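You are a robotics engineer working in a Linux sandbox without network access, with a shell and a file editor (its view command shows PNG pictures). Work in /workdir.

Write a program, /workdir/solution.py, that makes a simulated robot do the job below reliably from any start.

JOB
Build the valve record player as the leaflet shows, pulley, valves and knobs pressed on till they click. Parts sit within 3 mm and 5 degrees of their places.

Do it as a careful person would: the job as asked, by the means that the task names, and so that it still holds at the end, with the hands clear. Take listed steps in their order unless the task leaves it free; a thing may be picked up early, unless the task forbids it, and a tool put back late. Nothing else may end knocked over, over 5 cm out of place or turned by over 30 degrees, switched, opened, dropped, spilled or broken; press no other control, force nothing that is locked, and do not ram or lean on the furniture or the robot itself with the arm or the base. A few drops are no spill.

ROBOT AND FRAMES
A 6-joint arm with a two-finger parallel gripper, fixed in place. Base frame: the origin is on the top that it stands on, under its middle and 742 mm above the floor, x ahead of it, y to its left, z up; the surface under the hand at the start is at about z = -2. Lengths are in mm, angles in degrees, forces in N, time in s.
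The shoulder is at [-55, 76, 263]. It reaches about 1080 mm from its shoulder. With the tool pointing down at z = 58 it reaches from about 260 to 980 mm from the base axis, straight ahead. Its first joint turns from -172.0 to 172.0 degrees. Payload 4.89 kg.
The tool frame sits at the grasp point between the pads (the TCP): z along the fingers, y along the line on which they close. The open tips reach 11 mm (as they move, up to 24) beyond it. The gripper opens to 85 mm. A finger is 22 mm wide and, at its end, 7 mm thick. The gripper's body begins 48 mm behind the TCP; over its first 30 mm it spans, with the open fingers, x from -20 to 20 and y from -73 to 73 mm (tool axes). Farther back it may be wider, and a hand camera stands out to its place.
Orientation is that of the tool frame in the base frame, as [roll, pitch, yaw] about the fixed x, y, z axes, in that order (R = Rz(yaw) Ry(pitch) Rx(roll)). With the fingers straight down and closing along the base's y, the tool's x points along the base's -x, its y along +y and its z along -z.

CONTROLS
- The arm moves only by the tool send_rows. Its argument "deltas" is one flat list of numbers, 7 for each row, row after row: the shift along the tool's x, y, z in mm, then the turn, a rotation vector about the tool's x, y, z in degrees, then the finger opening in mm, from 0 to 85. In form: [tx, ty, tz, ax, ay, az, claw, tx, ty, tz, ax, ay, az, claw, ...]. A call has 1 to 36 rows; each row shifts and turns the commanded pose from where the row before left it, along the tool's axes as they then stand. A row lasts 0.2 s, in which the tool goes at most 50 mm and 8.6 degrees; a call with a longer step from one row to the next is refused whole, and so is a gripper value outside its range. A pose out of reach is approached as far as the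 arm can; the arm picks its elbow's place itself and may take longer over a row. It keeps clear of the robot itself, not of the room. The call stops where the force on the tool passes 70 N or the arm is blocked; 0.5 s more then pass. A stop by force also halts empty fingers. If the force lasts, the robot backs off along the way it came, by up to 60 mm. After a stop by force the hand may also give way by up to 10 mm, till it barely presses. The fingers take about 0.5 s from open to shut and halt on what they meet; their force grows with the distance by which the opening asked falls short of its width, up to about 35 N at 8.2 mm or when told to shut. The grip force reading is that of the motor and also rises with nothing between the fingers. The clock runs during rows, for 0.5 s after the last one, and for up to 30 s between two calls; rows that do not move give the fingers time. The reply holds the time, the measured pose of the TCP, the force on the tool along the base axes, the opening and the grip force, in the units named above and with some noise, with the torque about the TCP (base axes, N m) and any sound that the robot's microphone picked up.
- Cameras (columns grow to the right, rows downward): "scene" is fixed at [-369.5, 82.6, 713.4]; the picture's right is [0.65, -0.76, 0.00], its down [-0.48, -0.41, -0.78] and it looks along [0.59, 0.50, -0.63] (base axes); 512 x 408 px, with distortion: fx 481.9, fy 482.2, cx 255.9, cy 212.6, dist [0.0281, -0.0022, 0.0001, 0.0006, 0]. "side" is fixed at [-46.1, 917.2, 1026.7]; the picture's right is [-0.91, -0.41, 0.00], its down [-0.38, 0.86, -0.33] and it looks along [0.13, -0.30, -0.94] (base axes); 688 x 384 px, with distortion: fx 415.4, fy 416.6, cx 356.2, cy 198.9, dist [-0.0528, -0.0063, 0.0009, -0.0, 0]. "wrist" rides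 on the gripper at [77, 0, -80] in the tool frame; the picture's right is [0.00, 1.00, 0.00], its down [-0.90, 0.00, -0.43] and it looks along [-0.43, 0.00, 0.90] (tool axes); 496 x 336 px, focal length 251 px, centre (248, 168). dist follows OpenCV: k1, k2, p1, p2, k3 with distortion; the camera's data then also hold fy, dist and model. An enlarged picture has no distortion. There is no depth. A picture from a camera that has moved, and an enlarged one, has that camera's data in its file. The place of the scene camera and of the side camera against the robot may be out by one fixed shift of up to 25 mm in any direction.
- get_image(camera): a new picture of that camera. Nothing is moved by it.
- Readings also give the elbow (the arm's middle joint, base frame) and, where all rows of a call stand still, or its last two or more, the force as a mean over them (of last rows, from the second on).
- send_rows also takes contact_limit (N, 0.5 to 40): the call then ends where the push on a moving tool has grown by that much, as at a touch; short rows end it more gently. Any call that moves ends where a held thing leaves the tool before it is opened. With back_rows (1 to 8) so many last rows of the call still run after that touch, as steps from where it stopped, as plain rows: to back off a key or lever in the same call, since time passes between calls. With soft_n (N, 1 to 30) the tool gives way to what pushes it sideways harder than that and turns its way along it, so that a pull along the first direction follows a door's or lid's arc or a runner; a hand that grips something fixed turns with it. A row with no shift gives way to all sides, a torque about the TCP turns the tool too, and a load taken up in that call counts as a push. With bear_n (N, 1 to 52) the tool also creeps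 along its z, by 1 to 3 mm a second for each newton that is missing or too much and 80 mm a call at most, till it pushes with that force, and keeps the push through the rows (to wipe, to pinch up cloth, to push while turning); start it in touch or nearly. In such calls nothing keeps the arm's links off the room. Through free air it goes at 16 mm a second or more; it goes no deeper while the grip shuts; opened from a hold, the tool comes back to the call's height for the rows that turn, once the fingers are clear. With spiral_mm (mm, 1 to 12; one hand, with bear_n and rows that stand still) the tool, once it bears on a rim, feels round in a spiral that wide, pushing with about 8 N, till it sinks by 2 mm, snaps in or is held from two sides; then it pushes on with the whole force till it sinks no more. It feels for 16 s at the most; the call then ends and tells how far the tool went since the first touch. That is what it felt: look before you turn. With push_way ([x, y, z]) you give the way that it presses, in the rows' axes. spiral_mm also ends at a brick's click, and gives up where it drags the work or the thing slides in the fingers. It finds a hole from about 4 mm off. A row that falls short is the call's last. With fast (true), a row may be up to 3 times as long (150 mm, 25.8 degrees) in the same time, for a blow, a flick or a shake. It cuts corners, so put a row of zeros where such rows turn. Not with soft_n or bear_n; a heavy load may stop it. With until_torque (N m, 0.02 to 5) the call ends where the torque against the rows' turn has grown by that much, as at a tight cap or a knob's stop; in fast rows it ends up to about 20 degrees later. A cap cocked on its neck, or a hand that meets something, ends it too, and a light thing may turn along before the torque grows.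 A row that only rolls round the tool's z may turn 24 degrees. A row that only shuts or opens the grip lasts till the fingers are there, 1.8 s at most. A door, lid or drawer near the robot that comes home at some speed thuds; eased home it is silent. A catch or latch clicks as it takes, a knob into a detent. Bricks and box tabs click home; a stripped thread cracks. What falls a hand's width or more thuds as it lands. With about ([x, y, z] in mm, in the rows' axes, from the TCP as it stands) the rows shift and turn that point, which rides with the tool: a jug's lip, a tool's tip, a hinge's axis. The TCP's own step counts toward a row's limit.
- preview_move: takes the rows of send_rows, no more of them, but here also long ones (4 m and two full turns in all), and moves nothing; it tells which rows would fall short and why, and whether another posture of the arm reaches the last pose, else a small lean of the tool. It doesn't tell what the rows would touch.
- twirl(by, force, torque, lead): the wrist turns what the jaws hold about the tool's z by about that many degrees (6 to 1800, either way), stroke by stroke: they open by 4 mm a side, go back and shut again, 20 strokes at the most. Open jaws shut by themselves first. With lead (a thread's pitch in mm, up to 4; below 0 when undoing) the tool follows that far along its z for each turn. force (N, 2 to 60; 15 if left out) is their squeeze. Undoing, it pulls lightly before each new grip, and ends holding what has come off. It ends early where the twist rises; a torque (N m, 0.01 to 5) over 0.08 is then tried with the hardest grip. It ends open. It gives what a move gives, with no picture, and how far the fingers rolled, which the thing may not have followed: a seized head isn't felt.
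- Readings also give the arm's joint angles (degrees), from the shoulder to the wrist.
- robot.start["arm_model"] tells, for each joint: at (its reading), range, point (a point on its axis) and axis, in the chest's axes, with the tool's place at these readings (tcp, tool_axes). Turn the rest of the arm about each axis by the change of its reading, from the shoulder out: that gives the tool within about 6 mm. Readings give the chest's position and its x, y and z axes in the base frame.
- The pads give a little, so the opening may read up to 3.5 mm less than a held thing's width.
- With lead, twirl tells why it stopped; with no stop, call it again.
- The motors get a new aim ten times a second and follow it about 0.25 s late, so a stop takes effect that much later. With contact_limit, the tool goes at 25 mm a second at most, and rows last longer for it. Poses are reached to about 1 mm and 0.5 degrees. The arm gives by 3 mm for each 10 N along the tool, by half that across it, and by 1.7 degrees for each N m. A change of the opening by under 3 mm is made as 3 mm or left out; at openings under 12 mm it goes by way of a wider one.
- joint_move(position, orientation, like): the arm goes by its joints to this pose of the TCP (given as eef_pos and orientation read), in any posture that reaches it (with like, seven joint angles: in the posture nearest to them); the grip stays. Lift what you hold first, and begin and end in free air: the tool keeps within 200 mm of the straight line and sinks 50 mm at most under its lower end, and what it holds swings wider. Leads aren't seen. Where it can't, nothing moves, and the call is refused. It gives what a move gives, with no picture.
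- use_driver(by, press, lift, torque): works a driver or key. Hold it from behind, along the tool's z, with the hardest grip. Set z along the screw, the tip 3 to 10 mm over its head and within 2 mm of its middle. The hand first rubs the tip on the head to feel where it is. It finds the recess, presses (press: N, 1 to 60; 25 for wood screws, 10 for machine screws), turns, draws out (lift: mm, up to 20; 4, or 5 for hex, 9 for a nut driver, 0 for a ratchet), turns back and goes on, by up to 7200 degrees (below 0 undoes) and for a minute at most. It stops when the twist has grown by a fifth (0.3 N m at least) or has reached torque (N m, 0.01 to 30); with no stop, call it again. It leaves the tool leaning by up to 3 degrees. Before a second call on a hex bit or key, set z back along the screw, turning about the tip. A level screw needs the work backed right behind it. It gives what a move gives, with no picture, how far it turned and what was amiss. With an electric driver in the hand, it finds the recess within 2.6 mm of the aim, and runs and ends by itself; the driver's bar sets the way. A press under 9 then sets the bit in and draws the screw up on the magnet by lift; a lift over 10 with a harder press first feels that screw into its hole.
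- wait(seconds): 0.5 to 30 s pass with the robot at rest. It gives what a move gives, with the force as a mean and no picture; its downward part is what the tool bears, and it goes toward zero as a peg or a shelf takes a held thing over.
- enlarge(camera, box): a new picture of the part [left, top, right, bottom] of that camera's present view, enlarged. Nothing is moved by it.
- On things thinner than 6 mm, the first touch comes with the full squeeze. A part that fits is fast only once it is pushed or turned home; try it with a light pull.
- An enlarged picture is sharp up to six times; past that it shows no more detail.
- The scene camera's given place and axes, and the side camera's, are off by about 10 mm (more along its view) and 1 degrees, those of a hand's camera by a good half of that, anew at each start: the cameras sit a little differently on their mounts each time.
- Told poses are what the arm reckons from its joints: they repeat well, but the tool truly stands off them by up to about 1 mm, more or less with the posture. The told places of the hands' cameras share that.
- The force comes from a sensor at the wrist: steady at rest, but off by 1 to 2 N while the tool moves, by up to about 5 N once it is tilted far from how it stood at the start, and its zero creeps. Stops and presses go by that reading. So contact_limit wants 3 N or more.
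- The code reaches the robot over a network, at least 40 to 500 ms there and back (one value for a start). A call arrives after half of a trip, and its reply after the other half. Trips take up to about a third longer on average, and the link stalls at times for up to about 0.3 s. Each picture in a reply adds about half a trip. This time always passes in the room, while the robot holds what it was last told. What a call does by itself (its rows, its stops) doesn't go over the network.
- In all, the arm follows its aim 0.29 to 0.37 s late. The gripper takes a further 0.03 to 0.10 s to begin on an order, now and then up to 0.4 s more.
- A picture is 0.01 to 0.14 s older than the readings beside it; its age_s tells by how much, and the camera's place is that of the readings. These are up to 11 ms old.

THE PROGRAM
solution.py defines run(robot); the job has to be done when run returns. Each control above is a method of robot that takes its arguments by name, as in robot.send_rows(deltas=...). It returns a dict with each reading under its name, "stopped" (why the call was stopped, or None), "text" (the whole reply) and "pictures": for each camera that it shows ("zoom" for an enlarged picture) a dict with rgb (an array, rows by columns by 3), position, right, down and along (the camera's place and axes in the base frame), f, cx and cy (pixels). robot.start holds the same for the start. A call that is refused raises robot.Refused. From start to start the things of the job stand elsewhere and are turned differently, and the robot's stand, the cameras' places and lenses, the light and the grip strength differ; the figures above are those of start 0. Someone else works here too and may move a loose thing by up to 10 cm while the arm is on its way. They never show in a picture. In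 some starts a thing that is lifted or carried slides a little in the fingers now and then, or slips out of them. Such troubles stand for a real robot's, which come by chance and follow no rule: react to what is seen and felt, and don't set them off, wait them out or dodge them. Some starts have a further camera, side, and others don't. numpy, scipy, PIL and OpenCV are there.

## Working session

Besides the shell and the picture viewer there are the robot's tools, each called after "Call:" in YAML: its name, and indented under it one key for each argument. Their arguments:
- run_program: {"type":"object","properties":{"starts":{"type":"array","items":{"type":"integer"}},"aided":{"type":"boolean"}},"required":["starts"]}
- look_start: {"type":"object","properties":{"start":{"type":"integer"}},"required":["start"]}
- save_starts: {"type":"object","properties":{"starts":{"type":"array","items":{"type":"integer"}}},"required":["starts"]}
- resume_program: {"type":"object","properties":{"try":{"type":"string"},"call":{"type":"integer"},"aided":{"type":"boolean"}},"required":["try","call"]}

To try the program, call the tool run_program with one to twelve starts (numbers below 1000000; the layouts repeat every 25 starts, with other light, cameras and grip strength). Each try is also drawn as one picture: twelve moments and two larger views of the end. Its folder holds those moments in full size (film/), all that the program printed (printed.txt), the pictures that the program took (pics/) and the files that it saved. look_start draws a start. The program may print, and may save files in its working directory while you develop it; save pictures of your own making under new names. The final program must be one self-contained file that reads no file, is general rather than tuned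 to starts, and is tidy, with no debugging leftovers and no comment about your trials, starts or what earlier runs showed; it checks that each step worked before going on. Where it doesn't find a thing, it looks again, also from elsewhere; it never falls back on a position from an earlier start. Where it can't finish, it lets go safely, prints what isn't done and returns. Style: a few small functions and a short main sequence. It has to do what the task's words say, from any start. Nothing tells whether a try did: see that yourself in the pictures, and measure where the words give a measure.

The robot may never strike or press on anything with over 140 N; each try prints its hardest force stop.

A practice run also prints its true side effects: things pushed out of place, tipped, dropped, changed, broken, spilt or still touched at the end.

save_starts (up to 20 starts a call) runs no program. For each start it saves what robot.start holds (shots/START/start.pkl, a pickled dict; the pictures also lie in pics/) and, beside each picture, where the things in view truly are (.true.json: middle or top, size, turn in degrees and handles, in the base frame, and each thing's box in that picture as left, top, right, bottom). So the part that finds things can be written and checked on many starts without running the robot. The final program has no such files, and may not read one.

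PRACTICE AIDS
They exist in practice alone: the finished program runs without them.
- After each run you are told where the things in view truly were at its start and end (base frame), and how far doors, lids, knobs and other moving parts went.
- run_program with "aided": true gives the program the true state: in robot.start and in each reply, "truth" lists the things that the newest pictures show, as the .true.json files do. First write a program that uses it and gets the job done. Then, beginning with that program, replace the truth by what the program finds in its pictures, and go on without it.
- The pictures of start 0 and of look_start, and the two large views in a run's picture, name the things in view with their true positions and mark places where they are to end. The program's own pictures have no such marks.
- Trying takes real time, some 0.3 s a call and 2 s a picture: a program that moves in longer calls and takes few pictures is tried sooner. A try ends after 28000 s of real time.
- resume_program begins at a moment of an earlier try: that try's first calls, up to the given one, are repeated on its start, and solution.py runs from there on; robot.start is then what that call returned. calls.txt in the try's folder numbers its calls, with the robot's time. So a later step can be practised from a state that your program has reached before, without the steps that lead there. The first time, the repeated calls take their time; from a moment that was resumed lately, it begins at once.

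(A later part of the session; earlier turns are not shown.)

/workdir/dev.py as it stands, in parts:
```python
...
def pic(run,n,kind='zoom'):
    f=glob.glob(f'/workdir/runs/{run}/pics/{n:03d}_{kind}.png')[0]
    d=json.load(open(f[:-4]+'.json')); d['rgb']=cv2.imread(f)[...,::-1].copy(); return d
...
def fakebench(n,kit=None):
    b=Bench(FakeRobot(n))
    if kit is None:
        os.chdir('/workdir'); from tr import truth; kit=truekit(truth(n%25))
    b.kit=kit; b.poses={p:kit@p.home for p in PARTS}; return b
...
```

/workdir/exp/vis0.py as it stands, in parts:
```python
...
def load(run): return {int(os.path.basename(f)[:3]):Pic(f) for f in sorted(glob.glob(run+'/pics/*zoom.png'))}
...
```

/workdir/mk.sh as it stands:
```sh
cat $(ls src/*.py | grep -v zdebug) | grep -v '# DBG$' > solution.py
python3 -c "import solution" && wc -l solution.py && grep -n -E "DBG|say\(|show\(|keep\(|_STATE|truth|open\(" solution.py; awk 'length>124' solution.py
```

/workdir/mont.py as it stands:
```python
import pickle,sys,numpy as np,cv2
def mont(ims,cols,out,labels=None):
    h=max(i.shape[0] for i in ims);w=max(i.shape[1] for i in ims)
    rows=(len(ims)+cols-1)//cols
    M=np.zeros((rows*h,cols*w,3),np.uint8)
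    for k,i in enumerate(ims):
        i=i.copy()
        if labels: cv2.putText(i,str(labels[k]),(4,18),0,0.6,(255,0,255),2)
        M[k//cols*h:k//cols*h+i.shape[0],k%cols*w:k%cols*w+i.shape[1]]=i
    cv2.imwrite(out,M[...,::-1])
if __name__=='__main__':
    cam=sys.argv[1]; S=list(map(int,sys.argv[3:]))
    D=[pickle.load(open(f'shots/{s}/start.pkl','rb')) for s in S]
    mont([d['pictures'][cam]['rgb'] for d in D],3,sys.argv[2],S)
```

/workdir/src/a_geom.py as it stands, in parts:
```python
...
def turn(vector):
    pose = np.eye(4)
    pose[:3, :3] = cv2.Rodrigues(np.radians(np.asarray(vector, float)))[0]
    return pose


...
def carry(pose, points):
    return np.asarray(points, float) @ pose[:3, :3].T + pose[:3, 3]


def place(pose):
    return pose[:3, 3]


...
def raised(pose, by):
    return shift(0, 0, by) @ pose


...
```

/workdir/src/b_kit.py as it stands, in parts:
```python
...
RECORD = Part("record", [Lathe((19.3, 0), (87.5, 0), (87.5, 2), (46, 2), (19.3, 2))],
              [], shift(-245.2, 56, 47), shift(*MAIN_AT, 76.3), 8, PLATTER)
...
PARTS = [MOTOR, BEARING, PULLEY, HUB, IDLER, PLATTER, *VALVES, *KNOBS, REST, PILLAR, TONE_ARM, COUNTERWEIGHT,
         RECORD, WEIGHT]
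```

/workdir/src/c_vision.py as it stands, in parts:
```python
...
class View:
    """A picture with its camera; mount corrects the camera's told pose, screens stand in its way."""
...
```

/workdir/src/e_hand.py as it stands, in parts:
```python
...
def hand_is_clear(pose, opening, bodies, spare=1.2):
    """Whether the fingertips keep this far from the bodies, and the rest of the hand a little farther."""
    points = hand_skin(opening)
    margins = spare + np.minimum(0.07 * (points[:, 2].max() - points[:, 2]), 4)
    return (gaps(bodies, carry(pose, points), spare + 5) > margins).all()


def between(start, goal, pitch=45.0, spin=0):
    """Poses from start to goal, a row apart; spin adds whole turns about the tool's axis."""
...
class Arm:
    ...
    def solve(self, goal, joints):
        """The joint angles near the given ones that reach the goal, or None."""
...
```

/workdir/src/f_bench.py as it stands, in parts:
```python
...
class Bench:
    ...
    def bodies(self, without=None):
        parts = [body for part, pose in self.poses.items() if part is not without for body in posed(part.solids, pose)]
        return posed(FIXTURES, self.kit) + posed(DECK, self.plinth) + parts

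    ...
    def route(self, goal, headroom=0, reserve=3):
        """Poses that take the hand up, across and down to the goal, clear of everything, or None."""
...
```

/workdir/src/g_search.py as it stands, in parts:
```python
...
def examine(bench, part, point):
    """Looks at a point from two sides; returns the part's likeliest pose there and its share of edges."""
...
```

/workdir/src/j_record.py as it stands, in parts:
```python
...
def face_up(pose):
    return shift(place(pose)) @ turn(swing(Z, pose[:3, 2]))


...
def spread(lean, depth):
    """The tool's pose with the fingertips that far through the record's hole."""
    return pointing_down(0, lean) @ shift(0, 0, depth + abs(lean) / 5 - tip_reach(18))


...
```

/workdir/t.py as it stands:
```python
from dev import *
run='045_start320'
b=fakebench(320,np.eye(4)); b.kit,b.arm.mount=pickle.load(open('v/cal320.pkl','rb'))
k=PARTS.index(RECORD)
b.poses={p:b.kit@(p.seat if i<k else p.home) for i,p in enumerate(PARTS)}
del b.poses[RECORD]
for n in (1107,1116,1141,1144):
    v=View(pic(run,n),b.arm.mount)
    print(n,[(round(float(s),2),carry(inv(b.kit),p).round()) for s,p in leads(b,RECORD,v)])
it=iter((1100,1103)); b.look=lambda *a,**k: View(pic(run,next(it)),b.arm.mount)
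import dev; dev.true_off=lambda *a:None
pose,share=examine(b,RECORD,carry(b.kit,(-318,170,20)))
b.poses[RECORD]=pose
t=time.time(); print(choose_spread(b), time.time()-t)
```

```bash
cd /workdir && cat >> t.py <<'EOF'
print(b.arm.model['range'], b.arm.model['point'][:2], place(b.arm.chest))
for lean in (16,-16,20,-20,24,-24,28,-28,32,-32):
    ok=[]
    for side in range(-165,181,15):
        goal=face_up(pose)@turn((b.front+side)*Z)@spread(lean,0)
        c=hand_is_clear(goal,18,b.bodies(without=RECORD),-1.5)
        r=[res for res in (12,3) if b.route(goal,reserve=res)]
        if r: ok.append((side,bool(c),r[0]))
    print(lean,ok)
EOF
python3 t.py | tail -22
```

```text
1141 []
1144 []
examined [-319.26  171.64    6.52] 4.936187926870829 -1.6412560537826517 0.7449091 true None
None 10.423413753509521
[[-170.  170.]
 [ -95.  112.]
 [   0.    0.]
 [   2.  164.]
 [ -66.  273.]
 [-155.  155.]
 [-175.  175.]] [[ 60.    0.    0. ]
 [-63.3  62.    0. ]] [  0.1   0.1 262.9]
16 []
-16 []
20 []
-20 []
24 []
-24 []
28 []
-28 []
32 []
-32 []
```

```bash
cd /workdir && cat > t.py <<'EOF'
from dev import *
run='045_start320'
b=fakebench(320,np.eye(4)); b.kit,b.arm.mount=pickle.load(open('v/cal320.pkl','rb'))
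k=PARTS.index(RECORD)
b.poses={p:b.kit@(p.seat if i<k else p.home) for i,p in enumerate(PARTS)}
del b.poses[RECORD]
it=iter((1100,1103)); b.look=lambda *a,**k: View(pic(run,next(it)),b.arm.mount)
import dev; dev.true_off=lambda *a:None
pose,share=examine(b,RECORD,carry(b.kit,(-318,170,20)))
b.poses[RECORD]=pose
pickle.dump(pose,open('v/rec320.pkl','wb'))
print(b.arm.model['point'])
for lean in (0,8,16,24,32,40,-8,-16,-24,-32,-40):
    ok=[]
    for side in range(-165,181,15):
        goal=face_up(pose)@turn((b.front+side)*Z)@spread(lean,0)
        j=b.arm.joints
        for p in between(b.arm.pose,raised(goal,30),30):
            j=b.arm.solve(p,j) if j is not None else None
        if j is not None: ok.append((side,int(j[3])))
    print(lean,ok)
for n in range(25):
    bb=fakebench(n)
    print(n,carry(bb.kit,(-245,56,47)).round(), bb.arm.model['point'][0], round(norm((carry(bb.kit,(-245,56,47))-bb.arm.model['point'][0])[:2])))
EOF
python3 t.py | tail -48
```

```text
examined [-319.26  171.64    6.52] 4.936187926870829 -1.6412560537826517 0.7449091 true None
[[ 60.    0.    0. ]
 [-63.3  62.    0. ]
 [-63.3  62.    0. ]
 [ 37.  -30.2 423.4]
 [209.3 312.6 342.9]
 [ 95.9 369.6 342.9]
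 [140.7 458.9 242.8]]
0 []
8 []
16 []
24 []
32 [(45, 2), (60, 18), (75, 20), (90, 14)]
40 [(45, 22), (60, 30), (75, 31), (90, 27), (105, 15)]
-8 []
-16 []
-24 []
-32 [(-135, 2), (-120, 18), (-105, 20), (-90, 14)]
-40 [(-135, 22), (-120, 30), (-105, 31), (-90, 27), (-75, 15)]
0 [345. 902.  47.] [60.  0.  0.] 946
1 [869. 505.  47.] [60.  0.  0.] 954
2 [843. 552.  47.] [60.  0.  0.] 958
3 [313. 944.  47.] [60.  0.  0.] 977
4 [262. 910.  47.] [60.  0.  0.] 932
5 [272. 950.  47.] [60.  0.  0.] 973
6 [334. 924.  47.] [60.  0.  0.] 964
7 [831. 532.  47.] [60.  0.  0.] 937
8 [851. 473.  47.] [60.  0.  0.] 922
9 [218. 955.  47.] [60.  0.  0.] 969
10 [361. 967.  47.] [60.  0.  0.] 1013
11 [828. 565.  47.] [60.  0.  0.] 953
12 [223. 953.  47.] [60.  0.  0.] 967
13 [936. 377.  47.] [60.  0.  0.] 954
14 [277. 947.  47.] [60.  0.  0.] 971
15 [348. 856.  47.] [60.  0.  0.] 903
16 [386. 893.  47.] [60.  0.  0.] 951
17 [243. 954.  47.] [60.  0.  0.] 972
18 [327. 909.  47.] [60.  0.  0.] 948
19 [940. 350.  47.] [60.  0.  0.] 947
20 [837. 505.  47.] [60.  0.  0.] 927
21 [242. 974.  47.] [60.  0.  0.] 991
22 [372. 895.  47.] [60.  0.  0.] 948
23 [955. 336.  47.] [60.  0.  0.] 956
24 [346. 923.  47.] [60.  0.  0.] 966
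```

```bash
cd /workdir && grep -H "with the record:" runs/*/printed.txt | cut -c1-150 | head -30; echo; cat runs/0{3[0-9],4[0-9]}_*/printed.txt | grep Setback | sort | uniq -c | sort -rn | head -30; ls -d runs/0{3[0-9],4[0-9]}_* | wc -l
```

```text
runs/021_start10/printed.txt:Setback with the record: the record lies where the hand cannot take it.
runs/021_start10/printed.txt:Setback with the record: the record lies where the hand cannot take it.
runs/021_start10/printed.txt:Setback with the record: the record lies where the hand cannot take it.
runs/021_start10/printed.txt:Setback with the record: the record lies where the hand cannot take it.
runs/021_start10/printed.txt:Setback with the record: the record lies where the hand cannot take it.
runs/021_start10/printed.txt:Setback with the record: the record lies where the hand cannot take it.
runs/021_start10/printed.txt:Setback with the record: the record lies where the hand cannot take it.
runs/021_start10/printed.txt:Setback with the record: the record lies where the hand cannot take it.
runs/021_start10/printed.txt:Setback with the record: the record lies where the hand cannot take it.
runs/021_start13/printed.txt:Setback with the record: the hand did not get there.
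runs/021_start13/printed.txt:Setback with the record: the record lies where the hand cannot take it.
runs/021_start13/printed.txt:Setback with the record: the record lies where the hand cannot take it.
runs/021_start13/printed.txt:Setback with the record: the record lies where the hand cannot take it.
runs/021_start13/printed.txt:Setback with the record: the record lies where the hand cannot take it.
runs/021_start13/printed.txt:Setback with the record: the record lies where the hand cannot take it.
runs/021_start13/printed.txt:Setback with the record: the record lies where the hand cannot take it.
runs/021_start13/printed.txt:Setback with the record: the record lies where the hand cannot take it.
runs/021_start13/printed.txt:Setback with the record: the record lies where the hand cannot take it.
runs/021_start21/printed.txt:Setback with the record: the record lies where the hand cannot take it.
runs/021_start21/printed.txt:Setback with the record: the record lies where the hand cannot take it.
runs/021_start21/printed.txt:Setback with the record: the record lies where the hand cannot take it.
runs/021_start21/printed.txt:Setback with the record: the record lies where the hand cannot take it.
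runs/021_start21/printed.txt:Setback with the record: the record lies where the hand cannot take it.
runs/021_start21/printed.txt:Setback with the record: the record lies where the hand cannot take it.
runs/021_start21/printed.txt:Setback with the record: the record lies where the hand cannot take it.
runs/021_start21/printed.txt:Setback with the record: the record lies where the hand cannot take it.
runs/021_start21/printed.txt:Setback with the record: the record lies where the hand cannot take it.
runs/021_start3/printed.txt:Setback with the record: the record lies where the hand cannot take it.
runs/021_start3/printed.txt:Setback with the record: the record lies where the hand cannot take it.
runs/021_start3/printed.txt:Setback with the record: the record lies where the hand cannot take it.

     33 Setback with the control knob: the control knob lies where the hand cannot take it.
     11 Setback with the radio valve: the radio valve lies where the hand cannot take it.
     10 Setback with the control knob: the control knob has been moved.
      8 Setback with the tone arm: the tone arm lies where the hand cannot take it.
      8 Setback with the radio valve: test drop.
      8 Setback with the radio valve: something keeps the fingers from the radio valve.
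      8 Setback with the main bearing: test drop.
      8 Setback with the drive motor: the drive motor has been moved.
      7 Setback with the platter: test drop.
      7 Setback with the control knob: test drop.
      6 Setback with the tone arm: the hand was stopped, or lost what it held.
      6 Setback with the spindle hub: the spindle hub has been moved.
      6 Setback with the drive motor: test drop.
      5 Setback with the spindle hub: test drop.
      4 Setback with the tone arm: test drop.
      4 Setback with the main bearing: the hand was stopped, or lost what it held.
      3 Setback with the record: the record has slipped.
      3 Setback with the record weight: the record weight has been moved.
      3 Setback with the record weight: the hand was stopped, or lost what it held.
      3 Setback with the motor pulley: test drop.
      3 Setback with the main bearing: the main bearing has been moved.
      3 Setback with the main bearing: something keeps the fingers from the main bearing.
      3 Setback with the idler wheel: test drop.
      3 Setback with the counterweight: test drop.
      2 Setback with the tone arm: the tone arm has been moved.
      2 Setback with the spindle hub: something keeps the fingers from the spindle hub.
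      2 Setback with the record: test drop.
      2 Setback with the record weight: test drop.
      2 Setback with the radio valve: the radio valve has been moved.
      2 Setback with the platter: the hand was stopped, or lost what it held.
97
```

```bash
cd /workdir && grep -H "with the record:" runs/*/printed.txt | grep -v "cannot take" | cut -c1-150 | uniq -c; echo; grep -H "lost what" runs/0{3[0-9],4[0-9]}_*/printed.txt | cut -d: -f1,2 | sed 's/printed.txt:Setback with//'; grep -n -B14 -A3 "TROUBLE" runs/021_start13/log.txt | cut -c1-190 | head -24; grep examined runs/021_start13/log.txt | head -3
```

```text
      1 runs/021_start13/printed.txt:Setback with the record: the hand did not get there.
      1 runs/024_start13/printed.txt:Setback with the record: the hand did not get there.
      1 runs/025_start15/printed.txt:Setback with the record: the hand did not get there.
      1 runs/027_start44/printed.txt:Setback with the record: the hand did not get there.
      1 runs/030_start39/printed.txt:Setback with the record: the fingers missed the record's hole.
      1 runs/036_start18/printed.txt:Setback with the record: the hand has no way there.
      1 runs/036_start3/printed.txt:Setback with the record: test drop.
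      2 runs/036_start3/printed.txt:Setback with the record: the record has slipped.
      1 runs/036_start9/printed.txt:Setback with the record: test drop.
      1 runs/036_start9/printed.txt:Setback with the record: the record has slipped.
      1 runs/045_start320/printed.txt:Setback with the record: the hand was stopped, or lost what it held.

runs/032_start25/ the arm pillar
runs/032_start28/ the tone arm
runs/032_start33/ the control knob
runs/032_start46/ the record weight
runs/033_start28/ the tone arm
runs/033_start28/ the tone arm
runs/033_start28/ the tone arm
runs/034_start1/ the counterweight
runs/036_start13/ the arm rest
runs/036_start17/ the tone arm
runs/036_start8/ the control knob
runs/036_start8/printed.txt:Stopped
runs/037_start101/ the drive motor
runs/037_start104/ the platter
runs/040_start214/ the main bearing
runs/040_start214/ the main bearing
runs/040_start215/ the motor pulley
runs/040_start220/ the main bearing
runs/040_start222/ the main bearing
runs/044_start50/ the tone arm
runs/045_start313/ the platter
runs/045_start318/ the spindle hub
runs/045_start320/ the record
runs/045_start321/ the arm pillar
runs/045_start321/ the record weight
runs/045_start322/ the record weight
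535- 699.3 plan tone arm cost 7.1 w 24 tip [0.  0.  1.5] short 0 (0, 90) (0, 0) depth 17 tilt 0
536- 701.2     . [672.7 121.5 151.5] [0.2  0.04 0.11] 37.6 0.0 
537- 704.7     . [620.4 390.5  85.2] [-0.8  0.3  0.3] 37.6 0.1 
538- 704.7   view 79 tone arm 0.68 real 1509
539- 704.7    off [ -20.07 -168.21   19.  ] [ 0.23 -0.91 -0.  ]
540- 706.0     . [619.5 391.1  70.8] [-0.1  0.3  0.4] 37.6 0.1 
541- 708.1     . [619.9 391.2  45.2] [ 0.1 -0.1 -0.1] 37.6 0.1 
542- 709.1     . [619.9 391.2  45.2] [-0.1  0.2  0. ] 37.6 0.0 
543- 710.2     . [618.9 391.8  45.1] [0.2 0.4 0.3] 37.6 0.1 
544- 711.4     . [619.  391.8  45.1] [0.4 0.2 0.2] 37.6 0.0 
545- 712.5     . [619.9 391.5  44.9] [0.  0.5 0.5] 37.6 0.1 
546- 712.5       aim [-0.43  0.06  0.03]
547- 713.8     . [619.9 391.6  44.7] [-0.26  0.48  1.24] 24.0 33.4 
548- 715.4     . [619.2 391.3 104. ] [-0.4  0.3 -0.4] 14.8 0.1 stopped in row 4: the held thing left the tool; the commanded pose is now the measured one
549: 715.4 TROUBLE the hand did not get there
550- 716.7     . [619.5 391.7 104.7] [-0.1   0.38 -0.37] 21.6 0.0 
551- 718.3     . [619.5 391.5 144.3] [-0.7  0.5  0. ] 21.6 0.1 
552- 718.3 SEARCH tone arm
--
619- 823.4 record 12 26
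620- 824.7     . [679.9 270.9 432.4] [-1.52  2.79  2.93] 32.0 0.0 
621- 829.2     . [826.2 421.8  83.8] [-0.5  1.6  2.4] 32.0 0.1 
622- 830.1     . [826.3 421.7  68.6] [-0.6  2.4  1.7] 32.0 0.1 
623- 830.1       aim [-0.05 -0.32  0.25]
  66.9 examined [ 413.36 -110.38   55.76] 82.53 -5.26 0.19
  99.1 examined [ 173.7  -158.49   42.5 ] 0.0 -0.72 0.73
 122.8 examined [ 256.24 -181.78   48.08] 176.9 -2.61 0.18
```

```bash
cd /workdir && for r in 021_start13 024_start13 025_start15 027_start44; do echo == $r; awk '/STEP record$/{f=1} f' runs/$r/log.txt | grep -B3 -m1 -A40 "TROUBLE" | grep -E -B2 "stopped|examined" | grep -E "stopped|examined| 1\.[0-9] | 2\.[0-9] 3" | cut -c1-170 | head -6; tail -1 runs/$r/printed.txt; done; echo; grep -h "left the tool" runs/0[2-4]*/log.txt | sed 's/the held.*//' | cut -c1-120 | tail -32
```

```text
== 021_start13
 858.8 examined [141.97 -84.18  62.73] 8.2 2.27 0.13
 894.0 examined [-133.99    9.36   50.03] 28.83 -0.35 0.87
Stopped: the record will not go home. Not done: record, record weight.
== 024_start13
1010.6 examined [109.4  -63.86 120.79] 51.21 4.96 0.19
1063.8 examined [-138.63    3.16   48.6 ] 27.73 -0.35 0.87
Setback with the record: the hand did not get there.
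== 025_start15
1228.5 examined [-252.81   66.96   52.67] 7.75 -7.11 0.87
The record player is built.
== 027_start44
 826.0 examined [-252.66   61.94   51.46] 7.52 -7.97 0.95 true (0.8 0.1 0.3) tilt 8
The record player is built.

 715.4     . [619.2 391.3 104. ] [-0.4  0.3 -0.4] 14.8 0.1 stopped in row 4: 
 837.3     . [633.3 282.7 163.6] [-0.9  3.   3.2] 0.0 33.2 stopped in row 15: 
 303.2     . [ 21.8 390.7 148.1] [ 0.4 -0.3  0.8] 18.8 0.0 stopped in row 8: 
 989.0     . [736.9 372.1 180.7] [-0.4  1.2  2.5] 0.0 32.9 stopped in row 6: 
 774.2     . [603.5 278.2 121. ] [ 0.  -0.3  0.2] 53.2 0.0 stopped in row 3: 
1196.8     . [263.4 811.7 152.2] [-0.2  0.3 -1.9] 0.0 28.0 stopped in row 6: 
 690.2     . [133.9 744.  125.7] [-0.1 -0.4 -0.4] 14.4 0.0 stopped in row 6: 
 637.5     . [511.9 534.3 126. ] [-0.2  0.5  1.1] 15.2 0.0 stopped in row 6: 
 378.3     . [154.9 830.6 146.3] [ 0.1 -0.1  0.1] 29.6 0.1 stopped in row 10: 
 671.1     . [258.9 767.6 148.6] [-0.5  0.3 -0.6] 28.7 0.1 stopped in row 11: 
 798.0     . [851.5 389.  152.5] [-1.1  0.   2.3] 0.0 24.1 stopped in row 6: 
 968.0     . [546.3 110.4 147.7] [ 0.7 -0.9  1.7] 43.5 0.0 stopped in row 13: 
1018.2     . [519.4 494.8 120.1] [ 0.1  0.4 -0.4] 14.5 0.0 stopped in row 5: 
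 646.2     . [356.4 399.6 139.7] [ 0.3 -0.2 -0.2] 14.8 0.1 stopped in row 5: 
 786.7     . [206.9 644.6 134. ] [ 0.4 -0.6  0.7] 14.5 0.1 stopped in row 13: 
 663.0     . [399.9 190.4 126.1] [-0.1 -0.3 -0.2] 12.8 0.1 stopped in row 7: 
1226.3     . [216.1 338.3 143.3] [0.1 0.  0.2] 42.9 0.1 stopped in row 5: 
 841.9     . [-44.5 689.2  49.5] [-1.  -0.7 -0.2] 0.0 30.5 stopped in row 20: 
 896.8     . [-75.5 685.6 131.4] [0.2 0.3 0.9] 0.0 30.8 stopped in row 9: 
1107.4     . [-47.6 712.6 126.3] [-0.1 -0.2  1. ] 14.5 0.1 stopped in row 8: 
1065.4     . [501.8  -9.3 150.3] [-0.4  0.6  0. ] 12.8 0.0 stopped in row 6: 
1068.4     . [455.9  66.4 124.2] [-0.6  0.3  0.4] 12.8 0.1 stopped in row 5: 
1137.5     . [586.5 104.  197.5] [-0.3  0.2  0.5] 8.0 0.0 stopped in row 13: 
1032.9     . [ 94.2 649.7 107.7] [0.8 0.  0. ] 0.0 29.0 stopped in row 4: 
1371.6     . [501.  434.6  36. ] [0.6 0.9 1.2] 0.0 35.4 
 791.4     . [141.7 668.1 128.1] [ 0.3 -0.8 -0.5] 12.7 0.0 stopped in row 8: 
```

```bash
cd /workdir && sh mk.sh; diff solution.py old/final_045.py; cp solution.py old/final_046.py
```

```text
1522 solution.py
1075:def in_the_open(bench, part, pose, grasp):
1105:            return Plan(inv(pose) @ tool, width, in_the_open(bench, part, pose, inv(pose) @ tool), 0, 0)
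1277:                bench.travel(raised(in_the_open(bench, part, arm.pose @ hold, inv(hold)) @ inv(hold), 30))
857c857
<     return [(score, point) for score, point in found if score > 0.13 and view.shows(view.pixels(point), 8)]
---
>     return [(score, point) for score, point in found if score > 0.13 and view.shows(view.pixels(point), 0.4 * span)]
```

Call:
run_program:
  starts: [400,401,402,403,404,405,406,407,408,409,410,411]

```text
start 400: the program ran to its end; ended at 964 s after 1065 calls; force stops 0; side effects: none; picture: runs/046_start400/film.png
truly, at the start (base frame, mm): main bearing middle [-8.0, 359.0, 13.0], turned 18.0 degrees; spindle hub middle [139.0, 284.0, 45.0], turned -94.0 degrees; drive motor middle [74.0, 354.0, 60.0], turned -94.0 degrees; vinyl single middle [345.0, 902.0, 48.0], turned -94.0 degrees; idler wheel middle [148.0, 414.0, 41.0], turned -94.0 degrees; arm pillar middle [358.0, 400.0, 49.0], turned -94.0 degrees; platter middle [158.0, 914.0, 34.0], turned -94.0 degrees; record weight middle [209.0, 279.0, 45.0], turned -94.0 degrees; tone arm middle [103.0, 632.0, 29.0], turned -4.0 degrees; arm rest middle [353.0, 335.0, 50.0], turned -94.0 degrees; counterweight middle [349.0, 270.0, 42.0], turned -94.0 degrees; motor pulley middle [70.0, 289.0, 41.0], turned -94.0 degrees; radio valve middle [288.0, 404.0, 58.0], turned -94.0 degrees; radio valve middle [283.0, 339.0, 58.0], turned -94.0 degrees; radio valve middle [279.0, 275.0, 58.0], turned -94.0 degrees; control knob middle [218.0, 409.0, 43.0], turned -94.0 degrees
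truly, at the end (base frame, mm): main bearing middle [273.0, 662.0, 40.0], turned 13.0 degrees; spindle hub middle [273.0, 662.0, 65.0], turned -109.0 degrees; drive motor middle [365.0, 744.0, 48.0], turned -64.0 degrees; vinyl single middle [272.0, 662.0, 77.0], turned -91.0 degrees; idler wheel middle [355.0, 721.0, 67.0], turned -49.0 degrees; arm pillar middle [332.0, 535.0, 61.0], turned -34.0 degrees; platter middle [273.0, 662.0, 74.0], turned -124.0 degrees; record weight middle [272.0, 662.0, 88.0], turned -94.0 degrees; tone arm middle [272.0, 539.0, 87.0], turned -94.0 degrees; arm rest middle [237.0, 541.0, 61.0], turned -94.0 degrees; counterweight middle [364.0, 532.0, 90.0], turned -94.0 degrees; motor pulley middle [365.0, 744.0, 67.0], turned -63.0 degrees; radio valve middle [360.0, 481.0, 80.0], turned -94.0 degrees; radio valve middle [318.0, 484.0, 80.0], turned -94.0 degrees; radio valve middle [276.0, 487.0, 80.0], turned -94.0 degrees; control knob middle [232.0, 490.0, 58.0], turned -75.0 degrees
Setback with the control knob: the control knob has been moved.
The record player is built.

start 401: the program ran to its end; ended at 1101 s after 1004 calls; force stops 0; side effects: none; picture: runs/046_start401/film.png
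truly, at the start (base frame, mm): main bearing middle [335.0, 379.0, 13.0], turned 83.0 degrees; spindle hub middle [373.0, 333.0, 43.0], turned 147.0 degrees; drive motor middle [329.0, 219.0, 60.0], turned -130.0 degrees; vinyl single middle [869.0, 505.0, 48.0], turned -130.0 degrees; idler wheel middle [424.0, 225.0, 41.0], turned -130.0 degrees; arm pillar middle [586.0, 91.0, 49.0], turned -130.0 degrees; platter middle [724.0, 625.0, 34.0], turned -130.0 degrees; record weight middle [395.0, 80.0, 45.0], turned -130.0 degrees; tone arm middle [515.0, 429.0, 29.0], turned -40.0 degrees; arm rest middle [544.0, 41.0, 50.0], turned -130.0 degrees; counterweight middle [503.0, -9.0, 42.0], turned -130.0 degrees; motor pulley middle [287.0, 169.0, 41.0], turned -130.0 degrees; radio valve middle [532.0, 135.0, 58.0], turned -130.0 degrees; radio valve middle [490.0, 85.0, 58.0], turned -130.0 degrees; radio valve middle [449.0, 35.0, 58.0], turned -130.0 degrees; control knob middle [478.0, 180.0, 43.0], turned -130.0 degrees
truly, at the end (base frame, mm): main bearing middle [670.0, 353.0, 40.0], turned 72.0 degrees; spindle hub middle [670.0, 353.0, 65.0], turned 137.0 degrees; drive motor middle [793.0, 366.0, 48.0], turned -93.0 degrees; vinyl single middle [670.0, 352.0, 77.0], turned -123.0 degrees; idler wheel middle [771.0, 353.0, 67.0], turned -85.0 degrees; arm pillar middle [644.0, 216.0, 61.0], turned -70.0 degrees; platter middle [670.0, 352.0, 74.0], turned -130.0 degrees; record weight middle [669.0, 352.0, 88.0], turned -130.0 degrees; tone arm middle [597.0, 254.0, 87.0], turned -129.0 degrees; arm rest middle [570.0, 276.0, 61.0], turned -130.0 degrees; counterweight middle [668.0, 197.0, 90.0], turned -119.0 degrees; motor pulley middle [793.0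, 366.0, 67.0], turned -98.0 degrees; radio valve middle [635.0, 156.0, 80.0], turned -129.0 degrees; radio valve middle [603.0, 183.0, 80.0], turned -130.0 degrees; radio valve middle [570.0, 209.0, 80.0], turned -143.0 degrees; control knob middle [536.0, 237.0, 58.0], turned -130.0 degrees
Setback with the drive motor: the drive motor has been moved.
The record player is built.

start 402: the program ran to its end; ended at 963 s after 847 calls; force stops 0; side effects: none; picture: runs/046_start402/film.png
truly, at the start (base frame, mm): main bearing middle [254.0, 293.0, 13.0], turned 53.0 degrees; spindle hub middle [319.0, 166.0, 45.0], turned -129.0 degrees; drive motor middle [306.0, 260.0, 60.0], turned -129.0 degrees; vinyl single middle [843.0, 552.0, 48.0], turned -129.0 degrees; idler wheel middle [401.0, 267.0, 41.0], turned -129.0 degrees; arm pillar middle [564.0, 134.0, 49.0], turned -129.0 degrees; platter middle [697.0, 670.0, 34.0], turned -129.0 degrees; record weight middle [374.0, 122.0, 45.0], turned -129.0 degrees; tone arm middle [490.0, 471.0, 29.0], turned -39.0 degrees; arm rest middle [523.0, 84.0, 50.0], turned -129.0 degrees; counterweight middle [482.0, 33.0, 42.0], turned -129.0 degrees; motor pulley middle [265.0, 210.0, 41.0], turned -129.0 degrees; radio valve middle [510.0, 179.0, 58.0], turned -129.0 degrees; radio valve middle [469.0, 128.0, 58.0], turned -129.0 degrees; radio valve middle [428.0, 78.0, 58.0], turned -129.0 degrees; control knob middle [456.0, 223.0, 43.0], turned -129.0 degrees
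truly, at the end (base frame, mm): main bearing middle [646.0, 397.0, 40.0], turned 44.0 degrees; spindle hub middle [645.0, 397.0, 65.0], turned -129.0 degrees; drive motor middle [769.0, 411.0, 48.0], turned -99.0 degrees; vinyl single middle [646.0, 397.0, 77.0], turned -123.0 degrees; idler wheel middle [747.0, 399.0, 67.0], turned -84.0 degrees; arm pillar middle [622.0, 260.0, 61.0], turned 171.0 degrees; platter middle [646.0, 397.0, 74.0], turned -174.0 degrees; record weight middle [645.0, 397.0, 88.0], turned -129.0 degrees; tone arm middle [576.0, 298.0, 87.0], turned -129.0 degrees; arm rest middle [548.0, 320.0, 61.0], turned -129.0 degrees; counterweight middle [647.0, 240.0, 90.0], turned -129.0 degrees; motor pulley middle [769.0, 411.0, 67.0], turned -114.0 degrees; radio valve middle [613.0, 200.0, 80.0], turned -129.0 degrees; radio valve middle [580.0, 226.0, 80.0], turned -159.0 degrees; radio valve middle [547.0, 253.0, 80.0], turned -129.0 degrees; control knob middle [513.0, 281.0, 58.0], turned -129.0 degrees
Setback with the control knob: the control knob has been moved.
The record player is built.

start 403: the program ran to its end; ended at 943 s after 880 calls; force stops 0; side effects: none; picture: runs/046_start403/film.png
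truly, at the start (base frame, mm): main bearing middle [55.0, 456.0, 28.0], turned -93.0 degrees; spindle hub middle [-26.0, 462.0, 34.0], turned 31.0 degrees; drive motor middle [51.0, 391.0, 60.0], turned -93.0 degrees; vinyl single middle [313.0, 944.0, 48.0], turned -93.0 degrees; idler wheel middle [125.0, 453.0, 41.0], turned -93.0 degrees; arm pillar middle [334.0, 442.0, 49.0], turned -93.0 degrees; platter middle [126.0, 953.0, 34.0], turned -93.0 degrees; record weight middle [188.0, 319.0, 45.0], turned -93.0 degrees; tone arm middle [75.0, 671.0, 29.0], turned -3.0 degrees; arm rest middle [331.0, 377.0, 50.0], turned -93.0 degrees; counterweight middle [328.0, 312.0, 42.0], turned -93.0 degrees; motor pulley middle [48.0, 326.0, 41.0], turned -93.0 degrees; radio valve middle [264.0, 446.0, 58.0], turned -93.0 degrees; radio valve middle [261.0, 381.0, 58.0], turned -93.0 degrees; radio valve middle [258.0, 316.0, 58.0], turned -93.0 degrees; control knob middle [194.0, 449.0, 43.0], turned -93.0 degrees
truly, at the end (base frame, mm): main bearing middle [245.0, 702.0, 40.0], turned -93.0 degrees; spindle hub middle [245.0, 702.0, 65.0], turned 28.0 degrees; drive motor middle [336.0, 786.0, 48.0], turned -63.0 degrees; vinyl single middle [246.0, 702.0, 77.0], turned -85.0 degrees; idler wheel middle [326.0, 763.0, 67.0], turned -48.0 degrees; arm pillar middle [307.0, 577.0, 61.0], turned -34.0 degrees; platter middle [246.0, 702.0, 74.0], turned -168.0 degrees; record weight middle [245.0, 702.0, 88.0], turned -93.0 degrees; tone arm middle [246.0, 580.0, 87.0], turned -92.0 degrees; arm rest middle [211.0, 582.0, 61.0], turned -93.0 degrees; counterweight middle [338.0, 576.0, 90.0], turned -93.0 degrees; motor pulley middle [336.0, 786.0, 67.0],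 turned -63.0 degrees; radio valve middle [335.0, 523.0, 80.0], turned -93.0 degrees; radio valve middle [292.0, 526.0, 80.0], turned -93.0 degrees; radio valve middle [251.0, 528.0, 80.0], turned -93.0 degrees; control knob middle [207.0, 530.0, 58.0], turned -93.0 degrees
The record player is built.

start 404: the program ran to its end; ended at 1111 s after 1250 calls; force stops 0; side effects: none; picture: runs/046_start404/film.png
truly, at the start (base frame, mm): main bearing middle [24.0, 473.0, 22.0], turned 36.0 degrees; spindle hub middle [142.0, 271.0, 45.0], turned -86.0 degrees; drive motor middle [67.0, 331.0, 60.0], turned -86.0 degrees; vinyl single middle [263.0, 910.0, 48.0], turned -86.0 degrees; idler wheel middle [133.0, 400.0, 41.0], turned -86.0 degrees; arm pillar middle [342.0, 415.0, 49.0], turned -86.0 degrees; platter middle [75.0, 898.0, 34.0], turned -86.0 degrees; record weight middle [211.0, 275.0, 45.0], turned -86.0 degrees; tone arm middle [58.0, 611.0, 29.0], turned 4.0 degrees; arm rest middle [347.0, 350.0, 50.0], turned -86.0 degrees; counterweight middle [351.0, 285.0, 42.0], turned -86.0 degrees; motor pulley middle [72.0, 266.0, 41.0], turned -86.0 degrees; radio valve middle [272.0, 410.0, 58.0], turned -86.0 degrees; radio valve middle [277.0, 345.0, 58.0], turned -86.0 degrees; radio valve middle [281.0, 280.0, 58.0], turned -86.0 degrees; control knob middle [203.0, 405.0, 43.0], turned -86.0 degrees
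truly, at the end (base frame, mm): main bearing middle [223.0, 663.0, 40.0], turned 24.0 degrees; spindle hub middle [223.0, 663.0, 65.0], turned -104.0 degrees; drive motor middle [304.0, 757.0, 48.0], turned -56.0 degrees; vinyl single middle [224.0, 663.0, 77.0], turned -80.0 degrees; idler wheel middle [297.0, 733.0, 67.0], turned -41.0 degrees; arm pillar middle [298.0, 545.0, 61.0], turned -26.0 degrees; platter middle [224.0, 663.0, 74.0], turned -86.0 degrees; record weight middle [224.0, 662.0, 88.0], turned -83.0 degrees; tone arm middle [238.0, 541.0, 87.0], turned -86.0 degrees; arm rest middle [203.0, 539.0, 61.0], turned -86.0 degrees; counterweight middle [330.0, 548.0, 90.0], turned -86.0 degrees; motor pulley middle [304.0, 757.0, 67.0], turned -72.0 degrees; radio valve middle [333.0, 496.0, 80.0], turned -86.0 degrees; radio valve middle [291.0, 493.0, 80.0], turned -86.0 degrees; radio valve middle [249.0, 490.0, 80.0], turned -86.0 degrees; control knob middle [205.0, 487.0, 58.0], turned -86.0 degrees
Setback with the motor pulley: the hand was stopped, or lost what it held.
Setback with the control knob: something keeps the fingers from the control knob.
Setback with the control knob: something keeps the fingers from the control knob.
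Setback with the record weight: the record weight has been moved.
The record player is built.

start 405: the program ran to its end; ended at 1012 s after 953 calls; force stops 0; side effects: none; picture: runs/046_start405/film.png
truly, at the start (base frame, mm): main bearing middle [19.0, 356.0, 13.0], turned -135.0 degrees; spindle hub middle [8.0, 496.0, 34.0], turned -95.0 degrees; drive motor middle [85.0, 368.0, 60.0], turned -85.0 degrees; vinyl single middle [272.0, 950.0, 48.0], turned -85.0 degrees; idler wheel middle [150.0, 438.0, 41.0], turned -85.0 degrees; arm pillar middle [359.0, 455.0, 49.0], turned -85.0 degrees; platter middle [85.0, 935.0, 34.0], turned -85.0 degrees; record weight middle [230.0, 314.0, 45.0], turned -85.0 degrees; tone arm middle [72.0, 648.0, 29.0], turned 5.0 degrees; arm rest middle [364.0, 390.0, 50.0], turned -85.0 degrees; counterweight middle [369.0, 326.0, 42.0], turned -85.0 degrees; motor pulley middle [90.0, 303.0, 41.0], turned -85.0 degrees; radio valve middle [289.0, 450.0, 58.0], turned -85.0 degrees; radio valve middle [294.0, 385.0, 58.0], turned -85.0 degrees; radio valve middle [300.0, 320.0, 58.0], turned -85.0 degrees; control knob middle [219.0, 444.0, 43.0], turned -85.0 degrees
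truly, at the end (base frame, mm): main bearing middle [237.0, 702.0, 40.0], turned -145.0 degrees; spindle hub middle [236.0, 702.0, 65.0], turned -106.0 degrees; drive motor middle [315.0, 797.0, 48.0], turned -55.0 degrees; vinyl single middle [236.0, 702.0, 77.0], turned -79.0 degrees; idler wheel middle [309.0, 773.0, 67.0], turned -40.0 degrees; arm pillar middle [314.0, 585.0, 61.0], turned -26.0 degrees; platter middle [237.0, 702.0, 74.0], turned -161.0 degrees; record weight middle [237.0, 702.0, 88.0], turned -85.0 degrees; tone arm middle [254.0, 580.0, 87.0], turned -85.0 degrees; arm rest middle [218.0, 577.0, 61.0], turned -85.0 degrees; counterweight middle [345.0, 588.0, 90.0], turned -85.0 degrees; motor pulley middle [315.0, 797.0, 67.0], turned -55.0 degrees; radio valve middle [349.0, 536.0, 80.0], turned -85.0 degrees; radio valve middle [307.0, 533.0, 80.0], turned -86.0 degrees; radio valve middle [265.0, 529.0, 80.0], turned -85.0 degrees; control knob middle [221.0, 526.0, 58.0], turned -85.0 degrees
The record player is built.

start 406: the program ran to its end; ended at 1309 s after 1151 calls; force stops 0; side effects: none; picture: runs/046_start406/film.png
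truly, at the start (base frame, mm): main bearing middle [86.0, 508.0, 22.0], turned -171.0 degrees; spindle hub middle [-32.0, 375.0, 34.0], turned 174.0 degrees; drive motor middle [57.0, 379.0, 60.0], turned -95.0 degrees; vinyl single middle [335.0, 924.0, 48.0], turned -95.0 degrees; idler wheel middle [132.0, 438.0, 41.0], turned -95.0 degrees; arm pillar middle [341.0, 422.0, 49.0], turned -95.0 degrees; platter middle [147.0, 939.0, 34.0], turned -95.0 degrees; record weight middle [191.0, 303.0, 45.0], turned -95.0 degrees; tone arm middle [89.0, 657.0, 29.0], turned -5.0 degrees; arm rest middle [336.0, 357.0, 50.0], turned -95.0 degrees; counterweight middle [331.0, 292.0, 42.0], turned -95.0 degrees; motor pulley middle [52.0, 314.0, 41.0], turned -95.0 degrees; radio valve middle [271.0, 427.0, 58.0], turned -95.0 degrees; radio valve middle [266.0, 362.0, 58.0], turned -95.0 degrees; radio valve middle [261.0, 298.0, 58.0], turned -95.0 degrees; control knob middle [202.0, 433.0, 43.0], turned -95.0 degrees
truly, at the end (base frame, mm): main bearing middle [260.0, 685.0, 40.0], turned -175.0 degrees; spindle hub middle [260.0, 684.0, 65.0], turned 165.0 degrees; drive motor middle [353.0, 766.0, 48.0], turned -65.0 degrees; vinyl single middle [260.0, 684.0, 77.0], turned -86.0 degrees; idler wheel middle [343.0, 743.0, 67.0], turned -50.0 degrees; arm pillar middle [317.0, 557.0, 61.0], turned -35.0 degrees; platter middle [260.0, 684.0, 74.0], turned -154.0 degrees; record weight middle [259.0, 684.0, 88.0], turned -95.0 degrees; tone arm middle [256.0, 562.0, 87.0], turned -95.0 degrees; arm rest middle [222.0, 565.0, 61.0], turned -94.0 degrees; counterweight middle [348.0, 555.0, 90.0], turned -95.0 degrees; motor pulley middle [353.0, 766.0, 67.0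], turned -65.0 degrees; radio valve middle [344.0, 503.0, 80.0], turned -95.0 degrees; radio valve middle [302.0, 507.0, 80.0], turned -110.0 degrees; radio valve middle [260.0, 510.0, 80.0], turned -94.0 degrees; control knob middle [216.0, 513.0, 58.0], turned -95.0 degrees
The record player is built.

start 407: the program ran to its end; ended at 1206 s after 906 calls; force stops 0; side effects: none; picture: runs/046_start407/film.png
truly, at the start (base frame, mm): main bearing middle [312.0, 421.0, 13.0], turned -30.0 degrees; spindle hub middle [278.0, 190.0, 45.0], turned -134.0 degrees; drive motor middle [272.0, 286.0, 60.0], turned -134.0 degrees; vinyl single middle [832.0, 531.0, 48.0], turned -134.0 degrees; idler wheel middle [368.0, 284.0, 41.0], turned -134.0 degrees; arm pillar middle [519.0, 139.0, 49.0], turned -134.0 degrees; platter middle [696.0, 661.0, 34.0], turned -134.0 degrees; record weight middle [328.0, 142.0, 45.0], turned -134.0 degrees; tone arm middle [473.0, 481.0, 29.0], turned -44.0 degrees; arm rest middle [474.0, 92.0, 50.0], turned -134.0 degrees; counterweight middle [429.0, 45.0, 42.0], turned -134.0 degrees; motor pulley middle [227.0, 239.0, 41.0], turned -134.0 degrees; radio valve middle [469.0, 187.0, 58.0], turned -134.0 degrees; radio valve middle [424.0, 140.0, 58.0], turned -134.0 degrees; radio valve middle [379.0, 93.0, 58.0], turned -134.0 degrees; control knob middle [418.0, 236.0, 43.0], turned -134.0 degrees
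truly, at the end (base frame, mm): main bearing middle [623.0, 394.0, 40.0], turned -29.0 degrees; spindle hub middle [622.0, 394.0, 65.0], turned -133.0 degrees; drive motor middle [746.0, 398.0, 48.0], turned -95.0 degrees; vinyl single middle [622.0, 394.0, 77.0], turned -131.0 degrees; idler wheel middle [724.0, 387.0, 67.0], turned -82.0 degrees; arm pillar middle [587.0, 259.0, 61.0], turned -74.0 degrees; platter middle [623.0, 394.0, 74.0], turned -149.0 degrees; record weight middle [622.0, 394.0, 88.0], turned -134.0 degrees; tone arm middle [544.0, 300.0, 87.0], turned -134.0 degrees; arm rest middle [518.0, 325.0, 61.0], turned -134.0 degrees; counterweight middle [610.0, 236.0, 90.0], turned -138.0 degrees; motor pulley middle [746.0, 398.0, 67.0], turned -103.0 degrees; radio valve middle [573.0, 200.0, 80.0], turned -144.0 degrees; radio valve middle [543.0, 229.0, 80.0], turned -133.0 degrees; radio valve middle [513.0, 258.0, 80.0], turned -134.0 degrees; control knob middle [481.0, 288.0, 58.0], turned -122.0 degrees
Setback with the counterweight: the counterweight has been moved.
The record player is built.

start 408: the program ran to its end; ended at 1097 s after 1111 calls; force stops 0; side effects: none; picture: runs/046_start408/film.png
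truly, at the start (base frame, mm): main bearing middle [277.0, 350.0, 13.0], turned -93.0 degrees; spindle hub middle [233.0, 293.0, 34.0], turned 14.0 degrees; drive motor middle [280.0, 254.0, 60.0], turned -137.0 degrees; vinyl single middle [852.0, 473.0, 48.0], turned -137.0 degrees; idler wheel middle [376.0, 248.0, 41.0], turned -137.0 degrees; arm pillar middle [520.0, 95.0, 49.0], turned -137.0 degrees; platter middle [722.0, 609.0, 34.0], turned -137.0 degrees; record weight middle [330.0, 108.0, 45.0], turned -137.0 degrees; tone arm middle [491.0, 439.0, 29.0], turned -47.0 degrees; arm rest middle [473.0, 51.0, 50.0], turned -137.0 degrees; counterweight middle [426.0, 6.0, 42.0], turned -137.0 degrees; motor pulley middle [233.0, 209.0, 41.0], turned -137.0 degrees; radio valve middle [472.0, 146.0, 58.0], turned -137.0 degrees; radio valve middle [425.0, 102.0, 58.0], turned -137.0 degrees; radio valve middle [378.0, 57.0, 58.0], turned -137.0 degrees; control knob middle [424.0, 197.0, 43.0], turned -137.0 degrees
truly, at the end (base frame, mm): main bearing middle [635.0, 346.0, 40.0], turned -93.0 degrees; spindle hub middle [635.0, 346.0, 65.0], turned 12.0 degrees; drive motor middle [759.0, 343.0, 48.0], turned -107.0 degrees; vinyl single middle [635.0, 345.0, 77.0], turned -133.0 degrees; idler wheel middle [736.0, 333.0, 67.0], turned -91.0 degrees; arm pillar middle [593.0, 213.0, 61.0], turned -77.0 degrees; platter middle [635.0, 345.0, 74.0], turned -137.0 degrees; record weight middle [634.0, 346.0, 88.0], turned -137.0 degrees; tone arm middle [551.0, 256.0, 87.0], turned -136.0 degrees; arm rest middle [527.0, 282.0, 61.0], turned -137.0 degrees; counterweight middle [614.0, 190.0, 90.0], turned -137.0 degrees; motor pulley middle [759.0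, 343.0, 67.0], turned -136.0 degrees; radio valve middle [576.0, 155.0, 80.0], turned -136.0 degrees; radio valve middle [548.0, 185.0, 80.0], turned -137.0 degrees; radio valve middle [519.0, 216.0, 80.0], turned -137.0 degrees; control knob middle [488.0, 248.0, 58.0], turned -137.0 degrees
The record player is built.

start 409: the program ran to its end; ended at 1041 s after 863 calls; force stops 0; side effects: none; picture: runs/046_start409/film.png
truly, at the start (base frame, mm): main bearing middle [-15.0, 407.0, 10.0], turned 101.0 degrees; spindle hub middle [132.0, 310.0, 45.0], turned -83.0 degrees; drive motor middle [54.0, 367.0, 60.0], turned -83.0 degrees; vinyl single middle [219.0, 956.0, 48.0], turned -83.0 degrees; idler wheel middle [116.0, 439.0, 41.0], turned -83.0 degrees; arm pillar middle [378.0, 531.0, 11.0], turned 11.0 degrees; platter middle [32.0, 933.0, 34.0], turned -83.0 degrees; record weight middle [201.0, 319.0, 45.0], turned -83.0 degrees; tone arm middle [31.0, 646.0, 29.0], turned 7.0 degrees; arm rest middle [332.0, 400.0, 50.0], turned -83.0 degrees; counterweight middle [340.0, 336.0, 42.0], turned -83.0 degrees; motor pulley middle [62.0, 302.0, 41.0], turned -83.0 degrees; radio valve middle [255.0, 456.0, 58.0], turned -83.0 degrees; radio valve middle [263.0, 392.0, 58.0], turned -83.0 degrees; radio valve middle [271.0, 327.0, 58.0], turned -83.0 degrees; control knob middle [186.0, 448.0, 43.0], turned -83.0 degrees
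truly, at the end (base frame, mm): main bearing middle [193.0, 706.0, 40.0], turned 112.0 degrees; spindle hub middle [193.0, 706.0, 65.0], turned -84.0 degrees; drive motor middle [268.0, 804.0, 48.0], turned -53.0 degrees; vinyl single middle [193.0, 706.0, 77.0], turned -77.0 degrees; idler wheel middle [262.0, 780.0, 67.0], turned -38.0 degrees; arm pillar middle [275.0, 594.0, 61.0], turned -102.0 degrees; platter middle [194.0, 706.0, 74.0], turned -158.0 degrees; record weight middle [193.0, 706.0, 88.0], turned -83.0 degrees; tone arm middle [215.0, 586.0, 87.0], turned -83.0 degrees; arm rest middle [180.0, 581.0, 61.0], turned -83.0 degrees; counterweight middle [306.0, 598.0, 90.0], turned -83.0 degrees; motor pulley middle [268.0, 804.0, 67.0], turned -53.0 degrees; radio valve middle [311.0, 545.0, 80.0], turned -83.0 degrees; radio valve middle [270.0, 540.0, 80.0], turned -83.0 degrees; radio valve middle [228.0, 535.0, 80.0], turned -83.0 degrees; control knob middle [184.0, 530.0, 58.0], turned -83.0 degrees
The record player is built.

start 410: the program ran to its end; ended at 1125 s after 877 calls; force stops 0; side effects: none; picture: runs/046_start410/film.png
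truly, at the start (base frame, mm): main bearing middle [55.0, 526.0, 10.0], turned 56.0 degrees; spindle hub middle [190.0, 339.0, 45.0], turned -91.0 degrees; drive motor middle [120.0, 405.0, 60.0], turned -91.0 degrees; vinyl single middle [361.0, 967.0, 48.0], turned -91.0 degrees; idler wheel middle [191.0, 469.0, 41.0], turned -91.0 degrees; arm pillar middle [401.0, 467.0, 49.0], turned -91.0 degrees; platter middle [173.0, 969.0, 34.0], turned -91.0 degrees; record weight middle [260.0, 338.0, 45.0], turned -91.0 degrees; tone arm middle [134.0, 685.0, 29.0], turned -1.0 degrees; arm rest middle [400.0, 402.0, 50.0], turned -91.0 degrees; counterweight middle [400.0, 337.0, 42.0], turned -91.0 degrees; motor pulley middle [120.0, 340.0, 41.0], turned -91.0 degrees; radio valve middle [331.0, 467.0, 58.0], turned -91.0 degrees; radio valve middle [330.0, 402.0, 58.0], turned -91.0 degrees; radio valve middle [330.0, 337.0, 58.0], turned -91.0 degrees; control knob middle [261.0, 468.0, 43.0], turned -91.0 degrees
truly, at the end (base frame, mm): main bearing middle [303.0, 723.0, 40.0], turned 16.0 degrees; spindle hub middle [303.0, 723.0, 65.0], turned -93.0 degrees; drive motor middle [389.0, 810.0, 48.0], turned -55.0 degrees; vinyl single middle [304.0, 723.0, 77.0], turned -86.0 degrees; idler wheel middle [380.0, 787.0, 67.0], turned -46.0 degrees; arm pillar middle [367.0, 600.0, 61.0], turned -151.0 degrees; platter middle [303.0, 723.0, 74.0], turned -136.0 degrees; record weight middle [303.0, 723.0, 88.0], turned -90.0 degrees; tone arm middle [307.0, 600.0, 87.0], turned -90.0 degrees; arm rest middle [273.0, 601.0, 62.0], turned -90.0 degrees; counterweight middle [399.0, 601.0, 90.0], turned -91.0 degrees; motor pulley middle [389.0, 810.0, 67.0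], turned -60.0 degrees; radio valve middle [398.0, 548.0, 80.0], turned -91.0 degrees; radio valve middle [357.0, 548.0, 80.0], turned -91.0 degrees; radio valve middle [315.0, 549.0, 80.0], turned -91.0 degrees; control knob middle [270.0, 549.0, 58.0], turned -91.0 degrees
Setback with the record weight: the hand was stopped, or lost what it held.
The record player is built.

start 411: the program ran to its end; ended at 1375 s after 995 calls; force stops 0; side effects: none; picture: runs/046_start411/film.png
truly, at the start (base frame, mm): main bearing middle [339.0, 396.0, 22.0], turned 65.0 degrees; spindle hub middle [300.0, 185.0, 45.0], turned -130.0 degrees; drive motor middle [287.0, 279.0, 60.0], turned -130.0 degrees; vinyl single middle [828.0, 565.0, 48.0], turned -130.0 degrees; idler wheel middle [383.0, 285.0, 41.0], turned -130.0 degrees; arm pillar middle [544.0, 151.0, 49.0], turned -130.0 degrees; platter middle [684.0, 685.0, 34.0], turned -130.0 degrees; record weight middle [354.0, 140.0, 45.0], turned -130.0 degrees; tone arm middle [474.0, 488.0, 29.0], turned -40.0 degrees; arm rest middle [503.0, 101.0, 50.0], turned -130.0 degrees; counterweight middle [461.0, 51.0, 42.0], turned -130.0 degrees; motor pulley middle [246.0, 229.0, 41.0], turned -130.0 degrees; radio valve middle [490.0, 195.0, 58.0], turned -130.0 degrees; radio valve middle [449.0, 145.0, 58.0], turned -130.0 degrees; radio valve middle [407.0, 95.0, 58.0], turned -130.0 degrees; control knob middle [437.0, 240.0, 43.0], turned -130.0 degrees
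truly, at the end (base frame, mm): main bearing middle [629.0, 412.0, 40.0], turned 56.0 degrees; spindle hub middle [629.0, 412.0, 65.0], turned -130.0 degrees; drive motor middle [752.0, 425.0, 48.0], turned -100.0 degrees; vinyl single middle [629.0, 412.0, 77.0], turned -127.0 degrees; idler wheel middle [731.0, 413.0, 67.0], turned -85.0 degrees; arm pillar middle [603.0, 275.0, 61.0], turned -70.0 degrees; platter middle [629.0, 412.0, 74.0], turned -175.0 degrees; record weight middle [628.0, 412.0, 88.0], turned -130.0 degrees; tone arm middle [556.0, 313.0, 87.0], turned -129.0 degrees; arm rest middle [530.0, 336.0, 61.0], turned -129.0 degrees; counterweight middle [628.0, 256.0, 90.0], turned -130.0 degrees; motor pulley middle [752.0, 425.0, 67.0], turned -99.0 degrees; radio valve middle [594.0, 215.0, 80.0], turned -129.0 degrees; radio valve middle [561.0, 242.0, 80.0], turned -129.0 degrees; radio valve middle [529.0, 269.0, 80.0], turned -129.0 degrees; control knob middle [495.0, 297.0, 58.0], turned -130.0 degrees
The record player is built.
```

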